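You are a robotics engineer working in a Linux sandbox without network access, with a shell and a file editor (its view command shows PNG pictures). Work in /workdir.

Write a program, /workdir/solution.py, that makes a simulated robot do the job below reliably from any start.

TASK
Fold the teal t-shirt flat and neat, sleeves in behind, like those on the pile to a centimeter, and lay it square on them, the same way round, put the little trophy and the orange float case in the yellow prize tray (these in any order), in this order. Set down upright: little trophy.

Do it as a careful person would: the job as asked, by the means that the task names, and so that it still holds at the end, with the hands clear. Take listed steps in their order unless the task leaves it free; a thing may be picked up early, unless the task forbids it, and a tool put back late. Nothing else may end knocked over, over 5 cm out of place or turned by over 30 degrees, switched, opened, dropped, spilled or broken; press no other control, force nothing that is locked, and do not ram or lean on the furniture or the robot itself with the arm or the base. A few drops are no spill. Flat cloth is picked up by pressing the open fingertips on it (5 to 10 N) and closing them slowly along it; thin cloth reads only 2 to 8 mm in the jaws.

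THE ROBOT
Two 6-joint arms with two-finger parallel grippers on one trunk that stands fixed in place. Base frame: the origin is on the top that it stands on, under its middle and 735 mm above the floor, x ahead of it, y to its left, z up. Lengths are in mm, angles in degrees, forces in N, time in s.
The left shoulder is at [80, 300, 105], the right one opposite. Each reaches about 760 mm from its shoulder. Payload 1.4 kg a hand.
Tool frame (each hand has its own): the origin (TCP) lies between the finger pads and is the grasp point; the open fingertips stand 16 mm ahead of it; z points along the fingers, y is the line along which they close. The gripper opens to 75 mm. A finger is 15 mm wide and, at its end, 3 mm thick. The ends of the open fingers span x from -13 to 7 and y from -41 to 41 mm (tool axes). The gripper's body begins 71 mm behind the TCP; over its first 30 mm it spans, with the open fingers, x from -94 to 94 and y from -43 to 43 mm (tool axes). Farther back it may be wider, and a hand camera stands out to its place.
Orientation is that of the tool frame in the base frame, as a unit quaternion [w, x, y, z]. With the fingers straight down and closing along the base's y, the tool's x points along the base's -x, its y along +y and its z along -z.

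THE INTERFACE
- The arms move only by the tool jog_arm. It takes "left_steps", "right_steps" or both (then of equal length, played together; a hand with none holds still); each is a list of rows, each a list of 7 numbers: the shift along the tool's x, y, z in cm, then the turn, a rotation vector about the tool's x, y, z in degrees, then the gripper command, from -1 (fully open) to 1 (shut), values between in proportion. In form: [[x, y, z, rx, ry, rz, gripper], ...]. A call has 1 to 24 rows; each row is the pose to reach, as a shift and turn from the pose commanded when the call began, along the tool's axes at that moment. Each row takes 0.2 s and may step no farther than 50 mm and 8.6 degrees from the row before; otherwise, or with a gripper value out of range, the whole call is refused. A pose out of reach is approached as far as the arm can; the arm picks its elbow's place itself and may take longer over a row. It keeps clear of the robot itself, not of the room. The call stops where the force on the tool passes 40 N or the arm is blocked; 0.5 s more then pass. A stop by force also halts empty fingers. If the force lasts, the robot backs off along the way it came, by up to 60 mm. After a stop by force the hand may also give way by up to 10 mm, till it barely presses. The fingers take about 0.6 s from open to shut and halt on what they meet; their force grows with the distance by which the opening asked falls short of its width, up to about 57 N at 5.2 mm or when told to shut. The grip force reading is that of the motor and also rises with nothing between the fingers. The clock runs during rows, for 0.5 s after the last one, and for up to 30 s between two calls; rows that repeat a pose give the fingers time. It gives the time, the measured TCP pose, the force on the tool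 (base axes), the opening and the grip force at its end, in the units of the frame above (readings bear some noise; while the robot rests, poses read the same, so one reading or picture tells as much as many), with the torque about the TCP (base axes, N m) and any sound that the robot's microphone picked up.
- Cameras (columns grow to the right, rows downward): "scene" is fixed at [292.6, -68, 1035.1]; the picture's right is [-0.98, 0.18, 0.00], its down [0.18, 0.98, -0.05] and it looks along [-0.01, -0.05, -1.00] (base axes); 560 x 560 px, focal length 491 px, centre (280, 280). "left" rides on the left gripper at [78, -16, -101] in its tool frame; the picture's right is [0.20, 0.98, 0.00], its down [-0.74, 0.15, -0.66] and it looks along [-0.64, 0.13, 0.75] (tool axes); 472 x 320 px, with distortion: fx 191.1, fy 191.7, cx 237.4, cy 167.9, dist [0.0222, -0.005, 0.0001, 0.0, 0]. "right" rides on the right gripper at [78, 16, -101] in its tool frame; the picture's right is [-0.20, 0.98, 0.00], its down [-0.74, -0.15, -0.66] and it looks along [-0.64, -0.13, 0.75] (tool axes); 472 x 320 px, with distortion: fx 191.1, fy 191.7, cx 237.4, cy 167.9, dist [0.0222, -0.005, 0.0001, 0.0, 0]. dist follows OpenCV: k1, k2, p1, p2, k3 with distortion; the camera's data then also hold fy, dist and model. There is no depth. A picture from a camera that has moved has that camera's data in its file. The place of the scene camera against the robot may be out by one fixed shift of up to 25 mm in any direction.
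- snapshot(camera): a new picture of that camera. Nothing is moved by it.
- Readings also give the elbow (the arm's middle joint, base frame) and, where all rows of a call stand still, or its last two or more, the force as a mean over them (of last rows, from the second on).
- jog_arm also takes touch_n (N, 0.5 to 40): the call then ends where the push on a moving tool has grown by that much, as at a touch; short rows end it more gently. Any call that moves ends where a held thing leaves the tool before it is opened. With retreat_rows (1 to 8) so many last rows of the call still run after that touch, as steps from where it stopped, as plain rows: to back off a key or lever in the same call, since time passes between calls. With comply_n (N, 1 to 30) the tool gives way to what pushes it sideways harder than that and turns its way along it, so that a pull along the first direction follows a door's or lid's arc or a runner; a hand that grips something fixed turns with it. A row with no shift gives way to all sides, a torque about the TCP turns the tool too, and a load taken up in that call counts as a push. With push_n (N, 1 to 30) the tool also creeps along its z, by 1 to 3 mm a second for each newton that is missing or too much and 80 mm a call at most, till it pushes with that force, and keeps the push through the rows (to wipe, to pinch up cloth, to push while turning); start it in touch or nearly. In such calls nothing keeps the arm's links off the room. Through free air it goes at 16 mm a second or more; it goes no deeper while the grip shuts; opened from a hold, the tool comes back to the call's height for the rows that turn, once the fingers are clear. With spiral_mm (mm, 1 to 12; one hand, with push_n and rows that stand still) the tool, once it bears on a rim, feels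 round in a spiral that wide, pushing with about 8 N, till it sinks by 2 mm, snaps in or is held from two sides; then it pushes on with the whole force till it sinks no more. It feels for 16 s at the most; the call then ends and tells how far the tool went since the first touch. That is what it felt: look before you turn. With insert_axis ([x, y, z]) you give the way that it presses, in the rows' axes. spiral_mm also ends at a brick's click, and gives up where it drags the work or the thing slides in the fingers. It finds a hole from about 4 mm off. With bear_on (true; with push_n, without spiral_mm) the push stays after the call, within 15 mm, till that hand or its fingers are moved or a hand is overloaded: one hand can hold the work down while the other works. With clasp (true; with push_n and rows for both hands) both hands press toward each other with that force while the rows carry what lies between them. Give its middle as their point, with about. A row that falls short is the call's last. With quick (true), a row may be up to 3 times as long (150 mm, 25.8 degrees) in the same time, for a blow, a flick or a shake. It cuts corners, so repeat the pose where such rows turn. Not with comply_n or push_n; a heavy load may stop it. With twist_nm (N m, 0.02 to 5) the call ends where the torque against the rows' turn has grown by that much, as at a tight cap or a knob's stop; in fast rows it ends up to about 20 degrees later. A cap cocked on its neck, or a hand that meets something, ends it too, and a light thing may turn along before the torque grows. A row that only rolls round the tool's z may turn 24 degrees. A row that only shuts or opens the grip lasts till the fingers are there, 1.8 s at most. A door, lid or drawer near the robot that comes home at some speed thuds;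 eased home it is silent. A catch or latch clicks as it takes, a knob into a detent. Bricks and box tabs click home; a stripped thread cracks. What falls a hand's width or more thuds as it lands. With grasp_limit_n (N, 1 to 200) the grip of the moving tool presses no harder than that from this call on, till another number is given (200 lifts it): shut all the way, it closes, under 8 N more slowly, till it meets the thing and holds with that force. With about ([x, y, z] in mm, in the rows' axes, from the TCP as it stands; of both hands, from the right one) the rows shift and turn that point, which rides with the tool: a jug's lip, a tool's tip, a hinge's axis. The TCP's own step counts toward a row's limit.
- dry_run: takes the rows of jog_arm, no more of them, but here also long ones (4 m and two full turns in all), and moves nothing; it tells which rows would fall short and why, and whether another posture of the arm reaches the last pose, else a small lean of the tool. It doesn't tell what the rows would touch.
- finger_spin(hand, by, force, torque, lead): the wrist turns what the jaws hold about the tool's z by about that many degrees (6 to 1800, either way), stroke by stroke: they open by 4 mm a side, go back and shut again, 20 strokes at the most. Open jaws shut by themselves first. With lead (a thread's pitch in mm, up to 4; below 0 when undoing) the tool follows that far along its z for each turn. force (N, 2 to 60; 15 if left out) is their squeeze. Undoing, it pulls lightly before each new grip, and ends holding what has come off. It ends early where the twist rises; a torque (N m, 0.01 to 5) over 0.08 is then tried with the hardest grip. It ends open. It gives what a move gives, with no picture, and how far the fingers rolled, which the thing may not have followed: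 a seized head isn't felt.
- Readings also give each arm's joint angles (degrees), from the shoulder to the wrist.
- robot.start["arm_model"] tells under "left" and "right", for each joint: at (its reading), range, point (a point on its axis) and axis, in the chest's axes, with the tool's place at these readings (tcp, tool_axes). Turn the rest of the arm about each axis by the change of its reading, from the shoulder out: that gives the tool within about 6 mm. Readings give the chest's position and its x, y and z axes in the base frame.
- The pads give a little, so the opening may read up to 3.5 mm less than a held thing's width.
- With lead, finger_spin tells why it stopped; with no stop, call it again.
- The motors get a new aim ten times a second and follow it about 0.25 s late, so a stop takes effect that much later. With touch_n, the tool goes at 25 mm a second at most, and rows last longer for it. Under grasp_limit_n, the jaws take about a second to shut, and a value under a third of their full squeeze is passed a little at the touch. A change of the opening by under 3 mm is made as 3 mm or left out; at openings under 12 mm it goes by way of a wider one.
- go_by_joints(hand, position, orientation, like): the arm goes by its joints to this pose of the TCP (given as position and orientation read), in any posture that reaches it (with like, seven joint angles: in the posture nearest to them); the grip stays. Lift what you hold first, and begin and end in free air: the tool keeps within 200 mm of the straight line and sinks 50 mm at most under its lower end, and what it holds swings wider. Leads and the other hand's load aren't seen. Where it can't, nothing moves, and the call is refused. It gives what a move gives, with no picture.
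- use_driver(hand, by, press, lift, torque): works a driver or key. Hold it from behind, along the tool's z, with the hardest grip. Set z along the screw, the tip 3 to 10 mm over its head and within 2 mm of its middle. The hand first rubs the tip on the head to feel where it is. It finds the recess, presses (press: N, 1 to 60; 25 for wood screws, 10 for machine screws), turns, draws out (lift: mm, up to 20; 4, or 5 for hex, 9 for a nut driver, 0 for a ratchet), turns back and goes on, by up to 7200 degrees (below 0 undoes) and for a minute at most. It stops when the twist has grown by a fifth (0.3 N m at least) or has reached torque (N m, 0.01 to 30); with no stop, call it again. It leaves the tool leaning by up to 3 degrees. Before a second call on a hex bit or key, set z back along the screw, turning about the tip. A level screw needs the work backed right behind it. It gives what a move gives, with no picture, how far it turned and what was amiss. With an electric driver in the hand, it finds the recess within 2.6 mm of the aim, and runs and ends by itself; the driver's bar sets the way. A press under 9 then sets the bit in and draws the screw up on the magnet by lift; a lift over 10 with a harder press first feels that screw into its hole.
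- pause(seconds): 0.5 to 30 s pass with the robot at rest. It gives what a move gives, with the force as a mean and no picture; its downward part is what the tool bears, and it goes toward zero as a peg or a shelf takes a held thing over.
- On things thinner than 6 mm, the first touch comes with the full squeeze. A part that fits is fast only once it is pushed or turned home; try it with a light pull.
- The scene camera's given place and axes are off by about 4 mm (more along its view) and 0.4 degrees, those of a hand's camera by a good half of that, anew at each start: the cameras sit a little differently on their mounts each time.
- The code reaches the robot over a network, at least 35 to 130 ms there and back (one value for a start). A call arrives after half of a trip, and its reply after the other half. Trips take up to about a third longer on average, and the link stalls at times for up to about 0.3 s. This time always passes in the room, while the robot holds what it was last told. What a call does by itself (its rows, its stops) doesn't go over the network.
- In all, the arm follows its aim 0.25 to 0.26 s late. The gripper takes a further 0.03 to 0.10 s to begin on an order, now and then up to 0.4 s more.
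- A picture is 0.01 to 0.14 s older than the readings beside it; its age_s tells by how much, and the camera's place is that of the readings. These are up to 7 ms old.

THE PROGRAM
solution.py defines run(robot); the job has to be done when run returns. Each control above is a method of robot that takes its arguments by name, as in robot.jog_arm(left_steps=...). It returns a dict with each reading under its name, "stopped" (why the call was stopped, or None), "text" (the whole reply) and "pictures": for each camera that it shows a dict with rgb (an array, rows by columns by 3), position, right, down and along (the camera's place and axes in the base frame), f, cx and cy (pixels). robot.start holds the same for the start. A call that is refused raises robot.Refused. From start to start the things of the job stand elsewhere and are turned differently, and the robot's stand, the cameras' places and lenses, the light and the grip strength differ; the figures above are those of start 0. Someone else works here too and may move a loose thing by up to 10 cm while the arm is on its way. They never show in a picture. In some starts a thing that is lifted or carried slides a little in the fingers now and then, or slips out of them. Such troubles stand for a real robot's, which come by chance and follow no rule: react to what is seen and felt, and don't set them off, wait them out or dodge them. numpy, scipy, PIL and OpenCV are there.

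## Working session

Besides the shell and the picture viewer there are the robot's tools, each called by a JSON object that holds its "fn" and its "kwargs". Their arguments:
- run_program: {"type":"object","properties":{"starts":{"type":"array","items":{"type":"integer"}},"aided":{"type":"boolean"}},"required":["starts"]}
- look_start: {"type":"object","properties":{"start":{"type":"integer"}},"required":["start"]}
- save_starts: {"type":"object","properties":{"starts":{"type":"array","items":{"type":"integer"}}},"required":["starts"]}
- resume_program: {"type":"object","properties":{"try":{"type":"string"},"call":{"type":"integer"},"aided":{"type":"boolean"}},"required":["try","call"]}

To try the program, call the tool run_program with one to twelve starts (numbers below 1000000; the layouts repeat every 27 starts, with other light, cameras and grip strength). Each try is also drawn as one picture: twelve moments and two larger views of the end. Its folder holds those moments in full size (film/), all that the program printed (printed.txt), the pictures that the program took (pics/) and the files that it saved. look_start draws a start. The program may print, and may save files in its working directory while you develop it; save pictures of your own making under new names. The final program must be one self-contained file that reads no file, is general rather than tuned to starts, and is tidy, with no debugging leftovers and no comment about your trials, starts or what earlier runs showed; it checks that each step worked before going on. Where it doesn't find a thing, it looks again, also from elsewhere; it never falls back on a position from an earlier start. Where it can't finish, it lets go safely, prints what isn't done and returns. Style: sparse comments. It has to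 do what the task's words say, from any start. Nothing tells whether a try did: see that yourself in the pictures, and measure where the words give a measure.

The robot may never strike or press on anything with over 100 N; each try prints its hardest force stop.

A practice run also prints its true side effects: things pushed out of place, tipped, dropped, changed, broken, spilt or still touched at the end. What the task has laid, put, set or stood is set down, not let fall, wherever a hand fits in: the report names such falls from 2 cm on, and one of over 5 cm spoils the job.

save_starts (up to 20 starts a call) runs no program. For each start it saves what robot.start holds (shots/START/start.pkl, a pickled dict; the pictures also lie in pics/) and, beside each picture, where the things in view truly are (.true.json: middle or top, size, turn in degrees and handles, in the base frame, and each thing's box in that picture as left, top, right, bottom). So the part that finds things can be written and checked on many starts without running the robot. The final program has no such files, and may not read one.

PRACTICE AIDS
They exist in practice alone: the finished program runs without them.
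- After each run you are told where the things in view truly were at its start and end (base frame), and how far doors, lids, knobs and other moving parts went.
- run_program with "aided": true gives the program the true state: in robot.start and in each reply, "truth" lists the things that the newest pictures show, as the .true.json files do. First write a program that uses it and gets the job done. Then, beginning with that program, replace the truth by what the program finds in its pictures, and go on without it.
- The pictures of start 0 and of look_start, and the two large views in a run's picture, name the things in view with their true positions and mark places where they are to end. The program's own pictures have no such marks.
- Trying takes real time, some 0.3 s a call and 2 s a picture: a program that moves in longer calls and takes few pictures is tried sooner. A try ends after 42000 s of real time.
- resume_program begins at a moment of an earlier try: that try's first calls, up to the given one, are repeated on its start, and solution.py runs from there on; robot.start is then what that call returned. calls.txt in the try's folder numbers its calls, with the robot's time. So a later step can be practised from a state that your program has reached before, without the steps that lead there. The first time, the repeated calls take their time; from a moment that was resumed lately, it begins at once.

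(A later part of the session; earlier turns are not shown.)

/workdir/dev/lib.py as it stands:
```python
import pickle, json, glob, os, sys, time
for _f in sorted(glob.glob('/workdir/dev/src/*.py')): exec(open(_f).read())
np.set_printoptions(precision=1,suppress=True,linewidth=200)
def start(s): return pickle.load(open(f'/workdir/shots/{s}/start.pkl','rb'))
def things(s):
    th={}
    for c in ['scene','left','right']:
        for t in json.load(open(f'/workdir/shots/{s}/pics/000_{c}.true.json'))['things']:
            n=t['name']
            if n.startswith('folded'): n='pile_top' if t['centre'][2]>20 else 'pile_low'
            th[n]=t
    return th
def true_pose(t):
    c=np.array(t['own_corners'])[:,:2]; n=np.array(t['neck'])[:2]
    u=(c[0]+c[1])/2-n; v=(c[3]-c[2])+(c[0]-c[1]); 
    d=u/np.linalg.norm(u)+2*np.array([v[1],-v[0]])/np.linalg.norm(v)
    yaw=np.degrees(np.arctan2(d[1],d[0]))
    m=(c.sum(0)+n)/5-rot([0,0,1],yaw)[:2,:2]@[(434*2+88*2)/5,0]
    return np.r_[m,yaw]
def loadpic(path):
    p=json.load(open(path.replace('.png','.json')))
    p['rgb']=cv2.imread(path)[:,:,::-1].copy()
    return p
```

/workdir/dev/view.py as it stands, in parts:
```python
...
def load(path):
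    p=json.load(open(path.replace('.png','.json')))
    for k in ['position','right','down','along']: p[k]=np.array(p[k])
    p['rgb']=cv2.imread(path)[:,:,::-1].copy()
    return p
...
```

```bash
cd /workdir; cat dev/src/f_stack.py dev/src/g_main.py; cat dev/dbg.py dev/build.py dev/e14.py dev/e13.py dev/sh.py dev/zz.py
```

```text
def shove(bot, arm, pose, goal, z=6.0, lag=(10, 11)):
    """Presses the open fingers on the packet's middle and slides and turns it to the goal."""
    a, b = with_z(pose[:2], z), with_z(goal[:2], z)
    angle = wrapped(goal[2] - pose[2])
    angle += np.clip(2 * angle, -lag[1], lag[1])
    b = b + (b - a) * lag[0] / (np.linalg.norm(b - a) + 4)
    first, last = (bearing(p[:2] - arm.base) for p in (a, b))
    R = rot(Z, (first + last - angle) / 2) @ FINGERS_DOWN
    R = within_reach(arm, max((a, b), key=arm.distance) + 12 * Z, R)
    bot.travel(arm, a + 90 * Z, R)
    bot.move({arm: [Aim(a + 45 * Z, R, 70, 0)]})
    bot.trim([arm])
    bot.move({arm: [Aim(a + 10 * Z, R, 70, 0), Aim(a, R, 70, 3)]}, step=15)
    level = bot.where(arm)[0][2]
    log('shove', arm.name, pose, goal, 'level', level, 'tilt', np.degrees(np.arccos(-R[2, 2])))  #D
    count = int(max(abs(angle) / 7.5, np.linalg.norm(b - a) / 22)) + 1
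    bot.move({arm: [Aim(with_z(a + (b - a) * t, level), rot(Z, angle * t) @ R, 70, 4) for t in np.linspace(0, 1, count + 1)]})
    rise(bot, [arm], 80)
    bot.park(arm)


def bring_beside(bot, pose, pile, things):
    """Turns the packet the same way round as the pile and slides it to the pile's right."""
    beside = np.r_[placed(pile, [0, -235]), pile[2]]
    spots = np.stack(np.meshgrid(np.arange(220, 380, 10.0), np.arange(-80, 160, 10.0)), -1).reshape(-1, 2)
    room = min(spots, key=lambda xy: 10 * max(0, 170 - clearance(xy, things)) + 0.2 * np.linalg.norm(xy - beside[:2])
               + max(0, min(arm.distance(xy) for arm in bot.arms) - 360))
    for attempt in range(8):
        pose, size = packet_on_table(bot, pose)
        angle, off = wrapped(beside[2] - pose[2]), local(beside, pose)
        log('packet', pose, size, 'to go', angle, off)  #D
        if abs(angle) < 3 and abs(off[0]) < 5 and abs(off[1]) < 12 or attempt == 7:
            break
        if abs(angle) < 25:
            goal = beside
        elif np.linalg.norm(pose[:2] - room) > 25:
            goal = np.r_[room, pose[2]]
        else:
            goal = np.r_[room, beside[2]]
        shove(bot, min(bot.arms, key=lambda arm: max(arm.distance(pose), arm.distance(goal))), pose, goal)
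        pose = goal
    if abs(angle) > 10 or np.linalg.norm(off) > 30:
        raise Trouble('the folded t-shirt could not be brought to the pile')
    return pose, size


def edge_axes(yaw, lean):
    """Closing across the packet, with the fingers leaning toward its middle."""
    return rot(Z, yaw - 90) @ rot(Y, -lean) @ rot(Z, 90) @ FINGERS_DOWN


def draw_onto_pile(bot, pose, size, pile):
    """Takes the packet by its left edge, lifts that edge over the pile and draws the rest after it."""
    arm, left = bot.left, unit(pose[2] + 90)
    bite, along = 26, P['along']
    edge = placed(pose, [along, size[1] / 2])
    v0, v1 = local(pile, edge)[1] - bite, size[1] / 2 - bite + P['slack']
    way = [with_z(placed(pile, [along, v]), z) for v, z in ((v0, 40), (v0 + 10, 100), (-60, 105), (10, 100), (v1 - 17, 85), (v1, 56))]
    R = within_reach(arm, with_z(edge, 20), edge_axes(pose[2], 20))
    for attempt in range(3):
        xy = edge - (bite + 5 * attempt - 19) * left
        bot.travel(arm, with_z(xy, 90), R)
        for z in (60, 46):
            bot.move({arm: [Aim(with_z(xy, z), R, 38, 0)]})
            bot.trim([arm])
        bot.move({arm: [Aim(with_z(xy, 14), R, 38, 0), Aim(with_z(xy, 5), R, 38, 3)]}, step=15)
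        arm.aim = arm.aim.but(tip=with_z(xy, bot.where(arm)[0][2]))
        log('edge down', local(pose, bot.where(arm)[0]), arm.aim.tip[2])  #D
        shut_along(bot, {arm: -19 * left}, 6)
        log('gap', bot.opening(arm))  #D
        if bot.opening(arm) > 3:
            break
        bot.move({arm: [arm.aim.shifted(3 * Z, gap=38, press=0), arm.aim.shifted(70 * Z, gap=38, press=0)]})
    else:
        raise Trouble('the folded t-shirt could not be gripped')
    axes = [R] + [edge_axes(pile[2], 30)] * 5
    aims = [Aim(tip, R, 0, 0) for tip, R in zip(way, axes)]
    bot.move({arm: aims[:4]}, step=25)
    check_held(bot, [arm])
    bot.trim([arm])
    bot.move({arm: aims[4:]}, step=25)
    show(bot, 'laid'); peek(bot, arm, 'laid'); log('laid', local(pile, bot.where(arm)[0]))  #D
    let_go(bot, {arm: 30 * unit(pile[2] + 90)}, 24)


def stack(bot, pose, pile, things):
    pose, size = bring_beside(bot, pose, pile, things)
    draw_onto_pile(bot, pose, size, pile)
    show(bot, 'onpile')  #D
    pile_views(bot, pile)


CARRY_Z = 42.0


def way_around(a, b, obstacle, room=70):
    """The places from a to b, by a detour where the straight line comes too near the obstacle."""
    def nearest(places):
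        line = np.vstack([np.linspace(p, q, 30) for p, q in zip([a] + places, places)])
        return np.linalg.norm(line - obstacle, axis=1).min()

    ways = [[b]] + [[obstacle + r * unit(deg), b] for r in (85, 110, 140) for deg in range(0, 360, 20)]
    room = min(room, *(np.linalg.norm(p - obstacle) - 2 for p in (a, b)))
    return min(ways, key=lambda way: 20 * max(0, room - nearest(way)) + np.linalg.norm(np.diff([a] + way, axis=0), axis=1).sum())


def grasp_axes(arm, pose, square):
    """Axes that close across a small thing's width."""
    tip = with_z(pose, CARRY_Z + 8)
    across = bearing(tip[:2] - arm.base) + 90
    return leaning(arm, tip, across + wrapped(pose[2] + 90 - across, 90 if square else 180))


def pick(bot, arm, name, pose):
    """Grips a small thing low down, and tells where it stood."""
    for _ in range(4):
        R = grasp_axes(arm, pose, name == TROPHY)
        bot.travel(arm, with_z(pose, 85), R)
        seen = look_closely(bot, arm, name, pose)
        moved, pose = np.linalg.norm(seen[:2] - pose[:2]), seen
        if moved < 15:
            break
    R = grasp_axes(arm, pose, name == TROPHY)
    for z in (64, 34, 20):
        bot.move({arm: [Aim(with_z(pose, z), R, 62, 0)]})
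        bot.trim([arm])
    peek(bot, arm, 'low')  #D
    bot.move({arm: [Aim(with_z(pose, 4), R, 62, 0), Aim(with_z(pose, 2), R, 62, 1.5)]})
    level = bot.where(arm)[0][2]
    bot.move({arm: [Aim(with_z(pose, level + 1), R, 0, 0)]}, grasp_limit_n=14)
    log('grip', name, 'level', level, 'gap', bot.opening(arm), 'tilt', np.degrees(np.arccos(-R[2, 2])))  #D
    return pose


def put_in_tray(bot, name, pose, tray, other):
    arm = bot.right
    pose = pick(bot, arm, name, pose)
    held = arm.aim
    bot.move({arm: [held.shifted(8 * Z), held.shifted(CARRY_Z * Z)]}, step=20)
    peek(bot, arm, 'lifted')  #D
    outward = bearing(tray[:2] - arm.base)
    along = outward + wrapped(tray[2] + 90 - outward, 180)
    slot = tray[:2] + unit(along) * (32 if name == TROPHY else -24)
    angle = wrapped(along + 90 - bearing(held.R[:2, 1]))
    places = way_around(pose[:2], slot, other[:2]) if name != TROPHY else [slot]
    bot.move({arm: [Aim(with_z(xy, held.tip[2] + CARRY_Z), rot(Z, angle * (k + 1) / len(places)) @ held.R, 0, 0) for k, xy in enumerate(places)]}, step=30)
    look_closely(bot, arm, TRAY, tray)
    bot.trim([arm])
    bot.move({arm: [arm.aim.shifted(-24 * Z)]})
    bot.trim([arm])
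    bot.move({arm: [arm.aim.but(tip=with_z(slot, held.tip[2] + 7)), arm.aim.but(tip=with_z(slot, held.tip[2] + 3), press=2)]}, step=8)
    log('set', bot.where(arm)[0] - with_z(slot, held.tip[2]), bot.opening(arm))  #D
    bot.move({arm: [arm.aim.but(gap=48, press=0)] * 3})
    bot.move({arm: [arm.aim.shifted(20 * Z), arm.aim.shifted(85 * Z)]}, step=25)
    look_closely(bot, arm, name, np.r_[slot, along])
    bot.park(arm)


def fill_tray(bot):
    found = survey(bot)
    for name in sorted((TROPHY, CASE), key=lambda name: bot.right.distance(found[name])):
        put_in_tray(bot, name, found[name], found[TRAY], found[TROPHY])
        found = survey(bot)


def run(robot):
    P.update(along=6, slack=2, **eval(variant(robot)))  #D
    bot = Bot(robot)
    pose = calibrate(bot)
    save_cal(bot)  #D
    found = survey(bot)
    pile = find_pile(bot)
    things = footprints(found, pile)
    try:
        stack(bot, fold(bot, pose, things), pile, things)
    except Trouble as trouble:
        print('shirt', trouble)
        bot.move({arm: [arm.aim.shifted(z * Z, gap=30, press=0) for z in (0, 2, 60)] for arm in bot.arms})
        bot.park(*bot.arms)
    fill_tray(bot)


import json, os, pickle, time
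np.set_printoptions(precision=1, suppress=True, linewidth=200)
T0 = time.time()
LAST = {}


def log(*a):
    with open('log.txt', 'a') as f:
        print(f'[{time.time() - T0:.0f}]', *a, file=f)


_check = Bot.check
def check(self, arms):
    for arm in arms:
        tip, R = self.where(arm)
        log(f" t={self.read['t']:.1f} {arm.name[0]} aim={arm.aim[0]} d={tip - arm.aim[0]} dr={turn_vector(R @ arm.aim.R.T)} F={np.array(self.read[arm.name + '_ft_force'])} gap={self.opening(arm)} gf={self.read[arm.name + '_gripper_force']}", self.read['stopped'] or '')
        with open('joints.txt', 'a') as f:
            print(json.dumps([arm.name, arm.asked[2].tolist(), self.joints(arm).tolist(), self.read[arm.name + '_ft_force'], tip.tolist(), arm.aim[0].tolist(), self.read[arm.name + '_moment']]), file=f)
    if self.read['stopped'] or 'reach' in self.read['text'] or 'short' in self.read['text']:
        log([l for l in self.read['text'].split('\n') if 'reach' in l or 'stop' in l or 'short' in l])
    _check(self, arms)
Bot.check = check


def snapshot(self, camera):
    r = self.robot.snapshot(camera=camera)
    LAST['truth'] = r.get('truth', [])
    for t in LAST['truth']:
        if 'centre' in t: LAST.setdefault('all', {})[t['name'] + str(t['name'].startswith('folded') and t['centre'][2] > 20)] = t
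    return View(r['pictures'][camera])
Bot.snapshot = snapshot


def keep(view, tag):
    LAST['k'] = LAST.get('k', 0) + 1
    os.makedirs('v', exist_ok=True)
    name = f"v/{LAST['k']:02d}_{tag}"
    cv2.imwrite(name + '.png', view.rgb[:, :, ::-1])
    pickle.dump(dict(pos=view.pos, R=view.R, f=view.f, c=view.c, k=view.k, truth=LAST.get('truth'), all=LAST.get('all'), free=view.free > 0), open(name + '.pkl', 'wb'))
    log('pic', name)
    return view


def true_shirt():
    return [t for t in LAST['truth'] if t['name'] == 'teal t-shirt'][0]


def show(bot, tag, view=None):
    keep(view or bot.scene(), 'S_' + tag)
    try:
        t = true_shirt()
        log(tag, {k: t[k] for k in t if k not in ('name', 'box', 'corners')})
    except IndexError:
        pass


def peek(bot, arm, tag):
    keep(bot.look(arm), arm.name[0] + '_' + tag)


def true_frame(side):
    t = true_shirt()
    k = 0 if side > 0 else 1
    seen = np.array([t['neck'], t['own_corners'][k], t['own_corners'][3 - k]])[:, :2]
    model = np.array([(0, 0), (434, 166.5 * side), (88, 252 * side)])
    return least_squares(lambda x: (placed(x, model) - seen).ravel(), np.r_[seen[0], 0]).x


def variant(robot):
    return VAR.get(round(float(robot.start['pictures']['scene']['f']), 1), '{}')


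def save_cal(bot):
    pickle.dump((bot.scene_error, bot.left.errors, bot.right.errors), open('cal.pkl', 'wb'))
    log('cal', bot.scene_error, bot.left.errors, bot.right.errors)


FAKE = os.environ.get('FAKE')


def resume(robot, start, cal):
    first = robot.start
    robot.start = pickle.load(open(f'/workdir/shots/{start}/start.pkl', 'rb'))
    bot = Bot(robot)
    if not FAKE:
        bot.scene_error, bot.left.errors, bot.right.errors = pickle.load(open(f'/workdir/runs/{cal}/cal.pkl', 'rb'))
    bot.read = robot.pause(seconds=0.5)
    for arm in bot.arms:
        bot.adopt(arm, 30)
        bot.park(arm)
    return bot


def nth():
    """How many tries have been made since the build."""
    return 0 if FAKE else max(int(d[:3]) for d in os.listdir('/workdir/runs') if os.path.exists(f'/workdir/runs/{d}/printed.txt')) - BUILT
import os, sys, pickle, glob, re
# build.py final | build.py [experiment.py] start:variant ...
src=''.join(open(f).read() for f in sorted(glob.glob('/workdir/dev/src/*.py')))
args=sys.argv[1:]
if args==['final']:
    src=''.join(l for l in src.splitlines(True) if not l.rstrip().endswith('#D'))
    src=re.sub(r'\n{4,}','\n\n\n',src)
else:
    exp=open(args.pop(0)).read() if args and args[0].endswith('.py') else ''
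    table={}
    for a in args:
        s,v=a.split(':',1)
        st=pickle.load(open(f'/workdir/shots/{s}/start.pkl','rb'))
        k=round(float(st['pictures']['scene']['f']),1); assert k not in table
        table[k]=v
    src+=open('/workdir/dev/dbg.py').read()+f'\nVAR={table}\nBUILT={max(int(d[:3]) for d in os.listdir("/workdir/runs"))}\n'+exp
compile(src,'solution.py','exec')
open('/workdir/solution.py','w').write(src)
def trial(bot, shirt, side, tag, u_in=12, depth=16, gap=32, off=0, roll=None, high=0.45, endz=20, du=0, across=0, keepit=True, endv=40, open=30):
    arm, other = bot.arms[::side]
    spot = lambda u, v: placed(shirt.pose, [u, v * side])
    out, corner = unit(shirt.pose[2] + 103 * side), unit(shirt.pose[2] + 45 * side)
    sleeve = spot(*SLEEVE_TIP) - 9 * out
    inner = spot(436 - u_in, 166.5 - depth)
    heading = bearing(inner - other.base) - off * side
    R = leaning(other, with_z(inner, 10), heading + 90, 36)
    c = R[:2, 1] * np.sign(R[1, 1]) * side
    roll = 1.6 * abs(heading) if roll is None else roll
    hem = Pinch(inner + c * gap / 2, R, gap, -c * gap / 2, -corner) if not across else Pinch(spot(*HEM_CORNER) - across * corner, R, gap, np.zeros(2), -corner)
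    touched = pinch(bot, {other: hem, arm: Pinch(sleeve, upright(arm, with_z(sleeve, 20), closing=bearing(out)), 28, -14 * out, -out)})
    peek(bot, other, tag + 'shut')
    grips = {hand: min(local(shirt.pose, tips) * [1, side], key=lambda uv: uv[1]) for hand, tips in touched.items()}
    starts = {hand: hand.aim.but(press=0) for hand in grips}
    begins = {hand: local(shirt.pose, hand.aim.tip) * [1, side] for hand in grips}
    ends = {arm: 200 - grips[arm][1], other: endv}
    log(tag, 'grips', local(shirt.pose, touched[other]).ravel(), 'tilt', np.degrees(np.arccos(-R[2, 2])), 'roll', roll)

    def at(hand, t):
        (u, v), start = begins[hand], starts[hand]
        share = 0.35 * (1 - np.cos(np.pi * t)) + 0.3 * t
        if hand is arm:
            tip = with_z(spot(u, v + (ends[hand] - v) * share), start.tip[2] + 2 + 14 * t + 0.4 * (v - ends[hand]) * np.sin(np.pi * t))
            return Aim(tip, tilted(arm, tip, rot(Z, -26 * side * t) @ start.R, 30 * min(1, t / 0.75)), 0, 0)
        tip = with_z(spot(u + du * min(1, 3 * t), v + (ends[hand] - v) * share), start.tip[2] + 2 + (endz - 2) * t + high * (v - ends[hand]) * np.sin(np.pi * t))
        return Aim(tip, rot(start.R[:, 2], roll * side * t) @ start.R, 0, 0)
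    shirt.lift_side(side)
    for part in (range(9), range(9, 17)):
        bot.move({hand: [at(hand, k / 16) for k in part] for hand in grips}, step=45)
        view = bot.scene()
        shirt.track(view, least=0.1)
    us = np.arange(20.0, 426, 6)
    log('held', (side * side_line([view], shirt.pose, us, side * (HALF_STRIP + 4), 6, 22))[::-6][:5], local(shirt.pose, bot.where(other)[0]))
    peek(bot, other, tag + 'held')
    if keepit:
        bot.move({other: [other.aim.but(gap=open)] * 2})
        peek(bot, other, tag + 'open')
        let_go(bot, {hand: 12 * unit(shirt.pose[2] - 90 * side) for hand in (arm, other)}, 24)
        view = keep(bot.scene(), 'S_' + tag)
        shirt.track(view)
        shirt.add_fold(view, side)
        return
    bot.move({hand: [at(hand, k / 16) for k in range(16, -1, -2)] + [at(hand, 0).shifted(with_z(7 * (out if hand is arm else corner), 3))] for hand in grips}, step=45)
    let_go(bot, {arm: 15 * out, other: 15 * corner}, 24)


def run(robot):
    bot = resume(robot, 22, '022_start22')
    shirt = Shirt(np.array([73, -52, 0.0]))
    for tag, kw in [list(eval(variant(robot)).items())[nth()]]:
        try:
            shirt.track(keep(bot.scene(), 'S_before'))
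            trial(bot, shirt, 1, tag, **kw)
        except Trouble as e:
            log(e)
            bot.move({arm: [arm.aim.shifted(z * Z, gap=30, press=0) for z in (0, 2, 60)] for arm in bot.arms})
            bot.park(*bot.arms)
#BASE
def half(bot, shirt, view, tag, line=226.0, bite=27, gap=38, beta=48, spread=7, sweep=22, path=()):
    W = lambda u, v: placed(shirt, [u, v])
    spots, shifts = {}, {}
    for arm in bot.arms:
        s = arm.side
        v = np.nanmedian(side_line([view], shirt, np.arange(14, 40, 4), 92 * s, 5, 30)) if not FAKE else 92 * s
        out = rot(Z, shirt[2] + s * (180 - beta))[:2, 0]
        xy = W(9, v) - out * (bite + 2 - gap / 2)
        spots[arm] = (xy, tool_axes(shirt[2] - s * (90 + beta), 25))
        shifts[arm] = -out * gap / 2
    held = pinch(bot, spots, gap, shifts, z=2, tag=tag)
    if not held:
        raise Trouble('no pinch')
    start = {a: a.aim.but(press=0) for a in held}

    def at(a, u, z):
        u0, v = local(shirt, start[a].tip)
        t = min(1, (u - u0) / 400)
        return Aim(with_z(W(u, v + a.side * spread * min(1, 4 * t)), z), tool_axes(shirt[2] - a.side * (90 + beta - 2 * beta * t), 25), 0, 0)
    for leg in path:
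        bot.move({a: [at(a, *p) for p in leg] for a in held}, step=40)
        view = keep(bot.scene(), 'S_%d' % leg[-1][0])
        t = true_shirt()
        log('leg', leg[-1], 'hem', local(shirt, np.array(t['own_corners'])[:2])[:, 0], 'neck', local(shirt, t['neck']), 'fold', end_line([view], shirt, leg[-1][0] / 2 + 20, np.arange(-40, 41, 20), -1, 12, 40))
    d = {a: rot(Z, shirt[2] + a.side * beta)[:, 0] * sweep for a in held}
    bot.move({a: [a.aim.shifted(Z, gap=22), a.aim.shifted(2 * Z, gap=22), a.aim.shifted(d[a] + 6 * Z, gap=22), a.aim.shifted(d[a] + 60 * Z - 10 * X, gap=22)] for a in held}, step=30)
    for a in held:
        bot.park(a)
    show(bot, tag)


def run(robot):
    bot = resume(robot, 21, '010_start21')
    try:
        view = keep(bot.scene(), 'S_strip')
        shirt = strip_frame(view, [125, 0, 0])
        half(bot, shirt, view, 'half', **eval(variant(robot)))
    except Trouble as e:
        log(e)
# sh.py x0,x1,y0,y1,res,z COLS files : like vw.py, with whole hand pictures
import sys; _a=sys.argv; sys.argv=_a[:1]
exec(open('/workdir/dev/vw.py').read())
a=[float(x) for x in _a[1].split(',')]
sheet([label(ortho(loadv(f),*a) if '_S_' in f else cv2.imread(f)[:260,40:432].copy(),f) for f in _a[3:] if f.endswith('png')],int(_a[2]))
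# zz.py COLS files : the middle of hand pictures
import sys; _a=sys.argv; sys.argv=_a[:1]
exec(open('/workdir/dev/vw.py').read())
sheet([label(cv2.imread(f)[10:190,135:345].copy(),f) for f in _a[2:] if f.endswith('png')],int(_a[1]))
```

```bash
cd /workdir; ls runs/022_start0 runs/022_start0/v; grep -n "" runs/022_start0/log.txt | sed -n '/S_survey/,$p' | tail -75 | cut -c1-210
```

```text
runs/022_start0:
cal.pkl
calls.txt
film
film.png
joints.txt
log.txt
pics
printed.txt
solution.py
v

runs/022_start0/v:
01_S_survey.pkl
01_S_survey.png
02_l_first.pkl
02_l_first.png
03_l_pile.pkl
03_l_pile.png
04_l_pile.pkl
04_l_pile.png
05_l_pile.pkl
05_l_pile.png
06_S_held.pkl
06_S_held.png
07_r_held.pkl
07_r_held.png
08_l_held.pkl
08_l_held.png
09_S_held.pkl
09_S_held.png
10_S_flap.pkl
10_S_flap.png
11_S_held.pkl
11_S_held.png
12_l_held.pkl
12_l_held.png
13_r_held.pkl
13_r_held.png
14_S_held.pkl
14_S_held.png
15_S_flap.pkl
15_S_flap.png
16_r_miss.pkl
16_r_miss.png
17_r_miss.pkl
17_r_miss.png
18_r_miss.pkl
18_r_miss.png
19_r_miss.pkl
19_r_miss.png
20_S_survey.pkl
20_S_survey.png
21_r_close_case.pkl
21_r_close_case.png
22_r_low.pkl
22_r_low.png
23_r_lifted.pkl
23_r_lifted.png
24_r_close_tray.pkl
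24_r_close_tray.png
25_r_close_case.pkl
25_r_close_case.png
26_S_survey.pkl
26_S_survey.png
27_r_close_trophy.pkl
27_r_close_trophy.png
28_r_low.pkl
28_r_low.png
29_r_lifted.pkl
29_r_lifted.png
30_r_close_tray.pkl
30_r_close_tray.png
31_r_close_trophy.pkl
31_r_close_trophy.png
32_S_survey.pkl
32_S_survey.png
145:[845]  t=122.3 r aim=[  96.3 -130.1    2. ] d=[1.5 2.1 6.1] dr=[ 0.5 -0.4 -0.2] F=[-2.8 -3.7  7.9] gap=38.1 gf=0.0 
146:[885]  t=124.4 l aim=[108.3  31.7   4.1] d=[-5.2  6.7 -0.5] dr=[0.6 0.7 0.2] F=[-1.8  2.8  6.8] gap=1.9 gf=36.0 
147:[885]  t=124.4 r aim=[ 108.9 -115.9    8.1] d=[-4.7 -6.7 -3.7] dr=[-1.4  0.6 -0.1] F=[-2.6 -1.4  3.7] gap=0.0 gf=43.1 
148:[885] gaps [1.9, 0.0]
149:[887] pic v/16_r_miss
150:[904]  t=125.5 r aim=[ 108.9 -115.9   33.1] d=[-4.9 -2.1 -1.7] dr=[-0.2  0.9 -0.1] F=[ 1.8 -0.8 -3.4] gap=38.1 gf=0.1 
151:[915]  t=126.3 r aim=[  99.6 -126.3   36. ] d=[-1.   1.5  1.3] dr=[ 0.4  0.2 -0. ] F=[4.  2.5 1.7] gap=38.1 gf=0.1 
152:[925]  t=127.1 r aim=[  99.6 -126.3   24. ] d=[-1.8 -1.3  1.1] dr=[0.1 0.2 0.1] F=[0.  0.2 3.1] gap=38.1 gf=0.1 
153:[935]  t=127.9 r aim=[  99.6 -126.3   19. ] d=[-0.  -0.3  0.4] dr=[-0.   0.3  0.1] F=[-0.5 -0.2  1.7] gap=38.1 gf=0.1 
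154:[950]  t=128.9 r aim=[  99.6 -126.3    2. ] d=[-0.2  1.3  5.8] dr=[0.3 0.2 0.2] F=[ 0.5 -3.2 12.3] gap=37.8 gf=0.0 
155:[976]  t=130.9 r aim=[ 112.3 -112.1    7.8] d=[-2.7 -4.  -0.6] dr=[-0.8  1.1  0.1] F=[-3.1 -1.2  8.5] gap=0.0 gf=42.4 
156:[976] gaps [0.0]
157:[979] pic v/17_r_miss
158:[993]  t=132.1 r aim=[ 112.3 -112.1   32.8] d=[-1.3 -0.5 -1. ] dr=[0.  0.8 0.1] F=[-0.4  1.2 -5.9] gap=38.1 gf=0.1 
159:[1001]  t=132.9 r aim=[ 102.9 -122.6   36. ] d=[1.4 2.  0.8] dr=[0.4 0.2 0.1] F=[1.2 1.9 0.5] gap=38.1 gf=0.0 
160:[1009]  t=133.7 r aim=[ 102.9 -122.6   24. ] d=[-0.6 -1.2  1.3] dr=[0.3 0.3 0.1] F=[ 2.5 -0.4  2.9] gap=38.1 gf=0.1 
161:[1019]  t=134.7 r aim=[ 102.9 -122.6    2. ] d=[ 0.  -1.5  4.2] dr=[ 0.2 -0.  -0.1] F=[ 1.4 -0.5  8.5] gap=37.8 gf=0.1 
162:[1039]  t=136.7 r aim=[ 115.6 -108.4    6.2] d=[-3.2 -5.7  0. ] dr=[-0.8  0.8 -0.3] F=[-2.6 -1.6  8.1] gap=0.0 gf=40.9 
163:[1039] gaps [0.0]
164:[1040] pic v/18_r_miss
165:[1050]  t=137.8 r aim=[ 115.6 -108.4   31.2] d=[-3.2 -2.7 -2.6] dr=[ 0.1  0.8 -0.2] F=[-0.3  0.2 -2.4] gap=38.1 gf=0.0 
166:[1057]  t=138.6 r aim=[ 106.3 -118.9   36. ] d=[ 0.  -0.4 -0.6] dr=[ 0.3  0.1 -0.2] F=[3.2 3.6 1.3] gap=38.1 gf=0.0 
167:[1064]  t=139.4 r aim=[ 106.3 -118.9   24. ] d=[-0.1 -1.7  1.3] dr=[ 0.4  0.2 -0.3] F=[0.1 2.4 2. ] gap=38.1 gf=0.1 
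168:[1074]  t=140.4 r aim=[ 106.3 -118.9    2. ] d=[0.  0.3 5.2] dr=[ 0.6  0.3 -0.3] F=[ 1.   2.6 10.7] gap=37.8 gf=0.1 
169:[1093]  t=142.4 r aim=[ 118.9 -104.7    7.2] d=[-2.9 -2.4 -0.4] dr=[-0.3  0.6 -0.2] F=[-2.6 -1.7 10.3] gap=0.0 gf=25.7 
170:[1093] gaps [0.0]
171:[1094] pic v/19_r_miss
172:[1104]  t=143.5 r aim=[ 118.9 -104.7   32.2] d=[-2.6 -0.8 -1.6] dr=[-0.1  0.8  0. ] F=[ 0.  -2.3 -3.6] gap=38.1 gf=0.0 
173:[1114]  t=144.9 l aim=[108.3  31.7  64.1] d=[-1.3  0.4 -2.4] dr=[ 0.4  0.6 -0.1] F=[ 0.5  0.5 -3.2] gap=29.8 gf=0.1 
174:[1114]  t=144.9 r aim=[ 118.9 -104.7   92.2] d=[-0.2 -0.9 -1.7] dr=[-0.2  0.2  0.1] F=[ 0.  -1.8 -3.8] gap=30.1 gf=0.0 
175:[1117]  t=147.2 l aim=[185. 485. 205.] d=[ 1.7 -0.  -1.6] dr=[-0.1 -0.4 -0.2] F=[ 0.4 -3.7 -5.9] gap=29.8 gf=0.1 
176:[1119]  t=149.4 r aim=[ 185. -485.  205.] d=[ 0.7  0.2 -1.8] dr=[0.2 0.2 0.7] F=[ 0.7 -1.6  1.9] gap=30.1 gf=0.1 
177:[1120] pic v/20_S_survey
178:[1121]  t=151.1 r aim=[ 505. -306.   85.] d=[ 2.7  3.4 -2.2] dr=[ 0.5 -0.8  0.3] F=[-0.4 -0.6  1.2] gap=30.1 gf=0.2 
179:[1122] pic v/21_r_close_case
180:[1123]  t=152.5 r aim=[ 505. -306.   64.] d=[-1.4  1.6  1.7] dr=[ 0.2 -0.4 -0. ] F=[-3.5  0.4 -1.7] gap=62.0 gf=0.1 
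181:[1124]  t=153.3 r aim=[ 505. -306.   34.] d=[-1.   1.8  1.9] dr=[0.1 0.  0.2] F=[-12.1   1.   -3.3] gap=62.0 gf=0.1 
182:[1125]  t=154.1 r aim=[ 505. -306.   20.] d=[ 1.4 -0.2  5. ] dr=[ 0.1 -0.3 -0. ] F=[1.8 0.8 1.6] gap=62.0 gf=0.0 
183:[1126] pic v/22_r_low
184:[1127]  t=155.2 r aim=[ 505. -306.    2.] d=[-0.4 -0.4 -0.7] dr=[ 0.1 -0.1 -0. ] F=[3.3 0.  1.8] gap=62.0 gf=0.1 
185:[1128]  t=156.5 r aim=[ 505.  -306.     2.3] d=[ 0.7 -1.1  0.5] dr=[0.1 0.1 0.2] F=[-4.8  1.  -2.1] gap=45.9 gf=0.0 
186:[1128] grip orange float case level 1.2517155558571957 gap 45.9 tilt 6.000000000000026
187:[1130]  t=157.8 r aim=[ 505.  -306.    44.3] d=[ 1.  -0.1 -0.8] dr=[-0.   0.1  0.3] F=[11.3 -0.6  1.9] gap=26.0 gf=0.1 
188:[1131] pic v/23_r_lifted
189:[1133]  t=159.9 r aim=[ 296.7 -286.    44.3] d=[ 0.4 -3.5  0.9] dr=[ 0.1  0.3 -0.6] F=[5.4 0.2 1.6] gap=0.0 gf=11.3 
190:[1133] pic v/24_r_close_tray
191:[1134]  t=160.8 r aim=[ 296.7 -286.    20.3] d=[ 0.2 -0.9  2.4] dr=[ 0.1 -0.3 -0.2] F=[ 1.  -0.5  2.8] gap=0.0 gf=11.3 
192:[1135]  t=162.1 r aim=[ 296.7 -286.     5.3] d=[-2.3 -0.2 -0.2] dr=[ 0.   0.1 -0.1] F=[-1.5 -1.8  1.7] gap=0.0 gf=11.8 
193:[1135] set [-2.3 -0.2  2.8] 0.0
194:[1137]  t=163.3 r aim=[ 296.7 -286.     5.3] d=[-0.1  1.3  0.7] dr=[ 0.3 -0.2  0. ] F=[-2.3 -0.2  0.7] gap=48.0 gf=0.2 
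195:[1139]  t=164.7 r aim=[ 296.7 -286.    90.3] d=[-1.4  0.6 -2. ] dr=[ 0.3  0.5 -0.1] F=[-1.2  0.8 -2.6] gap=48.0 gf=0.2 
196:[1139] pic v/25_r_close_case
197:[1141]  t=166.2 r aim=[ 185. -485.  205.] d=[-0.7 -1.4 -2.3] dr=[ 0.1  0.5 -0.3] F=[ 1.6  0.5 -0.6] gap=48.0 gf=0.1 
198:[1142] pic v/26_S_survey
199:[1144]  t=168.0 r aim=[ 573. -215.   85.] d=[-0.3  5.3 -1.5] dr=[ 0.2 -0.3  0.4] F=[-7.2  0.2 -3.6] gap=48.0 gf=0.0 
200:[1144] pic v/27_r_close_trophy
201:[1146]  t=169.1 r aim=[ 573. -215.   64.] d=[0.1 0.  2. ] dr=[ 0.3 -0.7  0.2] F=[1.3 1.  1.3] gap=62.0 gf=0.0 
202:[1146]  t=169.9 r aim=[ 573. -215.   34.] d=[ 0.4 -0.5  2.2] dr=[ 0.1 -0.3  0. ] F=[-4.7  0.1  0. ] gap=62.0 gf=0.1 
203:[1147]  t=170.7 r aim=[ 573. -215.   20.] d=[0.5 0.4 2.6] dr=[ 0.1 -0.3  0.1] F=[ 8.7 -0.1  1.5] gap=62.0 gf=0.0 
204:[1148] pic v/28_r_low
205:[1149]  t=171.8 r aim=[ 573. -215.    2.] d=[-2.2 -1.4  0.6] dr=[0.  0.2 0. ] F=[3.6 1.3 4.3] gap=62.0 gf=0.0 
206:[1151]  t=173.5 r aim=[ 573.  -215.     3.6] d=[-1.   0.1  0.3] dr=[-0.2 -0.2  0.2] F=[11.9  1.   2.2] gap=38.1 gf=0.2 
207:[1151] grip little trophy level 2.6465353187991933 gap 38.1 tilt 24.000000000000004
208:[1152]  t=174.7 r aim=[ 573.  -215.    45.6] d=[-3.6 -1.2 -9.3] dr=[-0.   0.8  0. ] F=[-9.  -0.5 -3.6] gap=33.8 gf=9.1 
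209:[1153] pic v/29_r_lifted
210:[1157]  t=177.2 r aim=[ 344.3 -317.4   45.6] d=[-0.8  2.  -1.5] dr=[0.3 0.2 0.6] F=[4.3 1.1 1.3] gap=33.8 gf=8.5 
211:[1158] pic v/30_r_close_tray
212:[1159]  t=178.1 r aim=[ 344.3 -317.4   21.6] d=[-1.8 -0.3 -0.2] dr=[0.3 0.1 0.3] F=[1.6 1.4 2.6] gap=33.8 gf=9.1 
213:[1161]  t=179.3 r aim=[ 344.3 -317.4    6.6] d=[-0.5 -0.3  2.2] dr=[0.1 0.4 0.3] F=[0.9 1.  4.7] gap=33.8 gf=9.2 
214:[1161] set [-0.5 -0.3  5.2] 33.8
215:[1163]  t=180.5 r aim=[ 344.3 -317.4    6.6] d=[-0.9 -0.6  1.2] dr=[0.3 0.2 0.2] F=[-1.7  0.4  2.2] gap=47.7 gf=0.1 
216:[1164]  t=181.9 r aim=[ 344.3 -317.4   91.6] d=[-0.3 -0.1 -3.9] dr=[0.2 0.3 0.1] F=[-1.7  0.2 -2.1] gap=47.7 gf=0.0 
217:[1165] pic v/31_r_close_trophy
218:[1166]  t=183.4 r aim=[ 185. -485.  205.] d=[ 0.1 -0.8 -2.1] dr=[ 0.2  0.1 -0.1] F=[ 0.9  1.9 -2.5] gap=47.7 gf=0.0 
219:[1167] pic v/32_S_survey
```

```bash
cd /workdir; cat dev/vw.py dev/fake.py; cat > /tmp/tr.py <<'E'
import pickle,glob,sys,numpy as np
np.set_printoptions(precision=0,suppress=True,linewidth=200)
for s in sys.argv[2:]:
    print('==',s)
    last=None
    for f in sorted(glob.glob(f'/workdir/runs/{sys.argv[1]}_start{s}/v/*.pkl')):
        d=pickle.load(open(f,'rb'))
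        a=d['all'] or {}
        row=[np.r_[a[k]['centre'],a[k]['yaw']] for k in ('yellow prize trayFalse','little trophyFalse','orange float caseFalse') if k in a]
        cur=str(row)
        if cur!=last: print(f.split('/')[-1][:-4].ljust(18),*row)
        last=cur
E
python3 /tmp/tr.py 022 0 2 6 7 9
```

```text
# vw.py x0,x1,y0,y1,res,z COLS files(v/*.png)  -> dev/o.png ; scene pictures are drawn from above
exec(open('/workdir/dev/lib.py').read())
def loadv(f):
    d=pickle.load(open(f[:-4]+'.pkl','rb'))
    v=View(dict(rgb=cv2.imread(f)[:,:,::-1].copy(),position=d['pos'],right=d['R'][:,0],down=d['R'][:,1],along=d['R'][:,2],f=d['f'][0],fy=d['f'][1],cx=d['c'][0]+.5,cy=d['c'][1]+.5,dist=d['k']))
    v.truth=d['truth']
    if '_S_' not in f: v.free[235:]=0
    return v
def ortho(v,x0,x1,y0,y1,res,z=2):
    im=v.top_view(v.rgb,np.arange(x1,x0,-res),np.arange(y1,y0,-res),z)[0][:,:,::-1].copy()
    for x in range(int(np.ceil(x0/50))*50,int(x1),50):
        for y in range(int(np.ceil(y0/50))*50,int(y1),50):
            im[min(int((x1-x)/res),im.shape[0]-1),min(int((y1-y)/res),im.shape[1]-1)]=(0,0,255) if x%100==0 and y%100==0 else (255,255,255)
    for x in range(int(np.ceil(x0/100))*100,int(x1),100): cv2.putText(im,str(x),(0,int((x1-x)/res)+4),0,0.35,(0,0,255))
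    for y in range(int(np.ceil(y0/100))*100,int(y1),100): cv2.putText(im,str(y),(int((y1-y)/res)-10,im.shape[0]-3),0,0.35,(0,0,255))
    return im
def sheet(ims,cols,out='/workdir/dev/o.png'):
    h=max(i.shape[0] for i in ims); w=max(i.shape[1] for i in ims)
    ims=[cv2.copyMakeBorder(i,0,h-i.shape[0],0,w-i.shape[1],0) for i in ims]
    while len(ims)%cols: ims.append(np.zeros_like(ims[0]))
    cv2.imwrite(out,np.vstack([np.hstack(ims[i:i+cols]) for i in range(0,len(ims),cols)]))
def label(im,f):
    cv2.putText(im,f.split('/')[-3].split('_')[1]+' '+os.path.basename(f)[:-4],(28,12),0,0.42,(0,255,255),1); return im
if __name__=='__main__' and len(sys.argv)>3:
    a=[float(x) for x in sys.argv[1].split(',')]; ims=[]
    for f in [f for f in sys.argv[3:] if f.endswith("png")]:
        if '_S_' in f: im=ortho(loadv(f),*a)
        else: im=cv2.imread(f)[0:230,105:385].copy()
        ims.append(label(im,f))
    sheet(ims,int(sys.argv[2]))
# runs solution.py against a kinematic stand-in (pictures are rendered teal outlines) to catch plain bugs
import sys,os; exec(open('/workdir/dev/lib.py').read())
os.environ['FAKE']='1'
_t=open('/workdir/dev/t8.py').read(); exec(_t[_t.index('def segs'):_t.index("if __name__")])
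class Refused(Exception): pass
class Fake:
    Refused=Refused
    def __init__(s,n):
        s.start=start(n); s.th=things(n); s.pose=true_pose(s.th['teal t-shirt']); s.r=dict(s.start); s.arm={h:Arm(s.start,h) for h in('left','right')}
        s.cmd={h:(np.array(s.r[h+'_position']),from_quat(s.r[h+'_orientation'])) for h in s.arm}; s.c0=dict(s.cmd); s.r['stopped']=None; s.r['text']=''; s.calls=0
    def set(s,h,p,R,g=None):
        s.cmd[h]=(p,R); p=p.copy(); p[2]=max(p[2],-R[2,2]*16)
        q,ok=s.arm[h].inverse(p,R,np.array(s.r[h+'_joint angles'])[Arm.JOINTS])
        if not ok: q,ok=s.arm[h].inverse(p,R)
        if not ok: print('FAKE: unreachable',h,p)
        a=np.zeros(7); a[Arm.JOINTS]=q; s.r=dict(s.r); s.r.update({h+'_position':p.tolist(),h+'_orientation':to_quat(R),h+'_joint angles':a.tolist()})
        if g is not None: s.r[h+'_finger_gap']=max(3.5,37.5*(1-g))
    def go_by_joints(s,hand,position,orientation,like=None):
        s.calls+=1; s.r['t']+=1.2; s.set(hand,np.array(position),from_quat(orientation)); return s.r
    def jog_arm(s,**kw):
        s.calls+=1
        for h in s.arm:
            rows=kw.get(h+'_steps')
            if not rows: continue
            assert 1<=len(rows)<=24; p0,R0=s.cmd[h]; pp,Rp=p0,R0; k=3 if kw.get('quick') else 1
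            for r in rows:
                p,R=p0+R0@np.array(r[:3])*10,R0@turn(np.array(r[3:6]))
                if np.linalg.norm(p-pp)>50*k or np.linalg.norm(turn_vector(R@Rp.T))>8.6*k: raise Refused(f'step {np.linalg.norm(p-pp)} {np.linalg.norm(turn_vector(R@Rp.T))}')
                pp,Rp=p,R; s.set(h,p,R,r[6])
            s.r['t']+=.2*len(rows)+.5
        s.clash(); return s.r
    def clash(s):
        q={h:np.array(s.r[h+'_joint angles'])[Arm.JOINTS] for h in s.arm}
        n=near(s.arm['left'],q['left'],s.arm['right'],q['right'],1)[0]
        if n[0]<112: print('FAKE near',s.calls,n,np.round(s.cmd['left'][0]),np.round(s.cmd['right'][0]))
    def pause(s,seconds): return s.r
    def snapshot(s,camera):
        pic=dict(s.start['pictures'][camera])
        if camera!='scene':
            p0,R0=s.c0[camera]; p,R=np.array(s.r[camera+'_position']),from_quat(s.r[camera+'_orientation']); Q=R@R0.T
            pic['position']=p+Q@(np.array(pic['position'])-p0)
            for k in('right','down','along'): pic[k]=Q@np.array(pic[k])
            v=View(pic); h,w=v.light.shape; uv=np.stack(np.meshgrid(np.arange(w),np.arange(h)),-1)
            g=local(s.pose,v.ground(uv,2)).astype(np.float32)
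            m=np.full((1200,1200,3),150,np.uint8); cv2.fillPoly(m,[np.round((OUTLINE+600)*16).astype(np.int32)],(50,130,135),cv2.LINE_AA,4)
            pic['rgb']=cv2.remap(m,g[...,0]+600,g[...,1]+600,cv2.INTER_LINEAR,borderMode=cv2.BORDER_REPLICATE)
        return dict(pictures={camera:pic},truth=list(s.th.values()))
if __name__=='__main__':
    for n in sys.argv[1:]:
        os.makedirs('/tmp/fake',exist_ok=True); os.chdir('/tmp/fake'); os.system('rm -rf log.txt v')
        g={}; exec(open('/workdir/solution.py').read(),g); f=Fake(int(n)); g['run'](f)
        print(n,'calls',f.calls,'t',round(f.r['t'])); os.system("grep -v ' t=\\|pic \\|centre' log.txt | cut -c1-150")
== 0
01_S_survey        [ 319. -295.   14.   68.] [ 573. -215.   26.  122.] [ 505. -306.   11.  144.]
23_r_lifted        [ 319. -295.   14.   68.] [ 573. -215.   26.  122.] [ 505. -306.   11.  145.]
25_r_close_case    [ 314. -307.   14.   71.] [ 573. -215.   26.  122.] [ 505. -306.   11.  145.]
29_r_lifted        [ 314. -307.   14.   71.] [ 571. -215.   58.  122.] [ 505. -306.   11.  145.]
30_r_close_tray    [ 314. -307.   14.   71.] [ 345. -314.   65.   72.] [ 505. -306.   11.  145.]
31_r_close_trophy  [ 314. -307.   14.   71.] [ 346. -317.   30.   72.] [ 505. -306.   11.  145.]
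== 2
01_S_survey        [ 361. -326.   14.   91.] [ 511. -269.   26.  -44.] [ 493. -370.   11.  -48.]
17_r_lifted        [ 361. -326.   14.   91.] [ 511. -269.   26.  -44.] [ 496. -368.   11.  -47.]
23_r_lifted        [ 361. -326.   14.   91.] [ 510. -269.   26.  -44.] [ 496. -368.   11.  -47.]
24_r_close_tray    [ 315. -340.   14.   96.] [ 396. -321.   26.  -88.] [ 496. -368.   11.  -47.]
25_r_close_trophy  [ 313. -340.   14.   96.] [ 397. -321.   26.  -88.] [ 496. -368.   11.  -47.]
== 6
01_S_survey        [ 349. -459.   14.   40.] [ 559. -314.   26. -123.] [ 453. -336.   11. -160.]
17_r_low           [ 349. -459.   14.   40.] [ 559. -314.   26. -123.] [ 384. -292.   11. -159.]
20_r_close_case    [ 345. -462.   14.   41.] [ 559. -314.   26. -123.] [ 384. -292.   11. -159.]
25_r_close_tray    [ 298. -493.   14.   29.] [ 373. -484.   26. -139.] [ 384. -292.   11. -159.]
26_r_close_trophy  [ 293. -494.   14.   30.] [ 374. -484.   26. -140.] [ 384. -292.   11. -159.]
== 7
01_S_survey        [ 376. -390.   14.   80.] [ 521. -291.   26.   59.] [ 518. -419.   11.  113.]
18_r_close_trophy  [ 376. -390.   14.   80.] [ 578. -299.   26.   58.] [ 518. -419.   11.  113.]
19_r_close_trophy  [ 376. -390.   14.   80.] [ 581. -299.   26.   58.] [ 518. -419.   11.  113.]
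21_r_lifted        [ 376. -390.   14.   80.] [ 582. -296.   32.   58.] [ 518. -419.   11.  113.]
22_r_close_tray    [ 327. -398.   14.   80.] [ 411. -392.   32.   80.] [ 518. -419.   11.  113.]
23_r_close_trophy  [ 324. -397.   14.   80.] [ 421. -395.   26.   80.] [ 518. -419.   11.  113.]
27_r_lifted        [ 324. -397.   14.   80.] [ 421. -395.   26.   80.] [ 520. -418.   11.  113.]
29_r_close_case    [ 322. -409.   14.   81.] [ 421. -395.   26.   80.] [ 520. -418.   11.  113.]
== 9
01_S_survey        [ 273. -283.   14.   84.] [ 473. -248.   26.   82.] [ 562. -311.   11.  149.]
```

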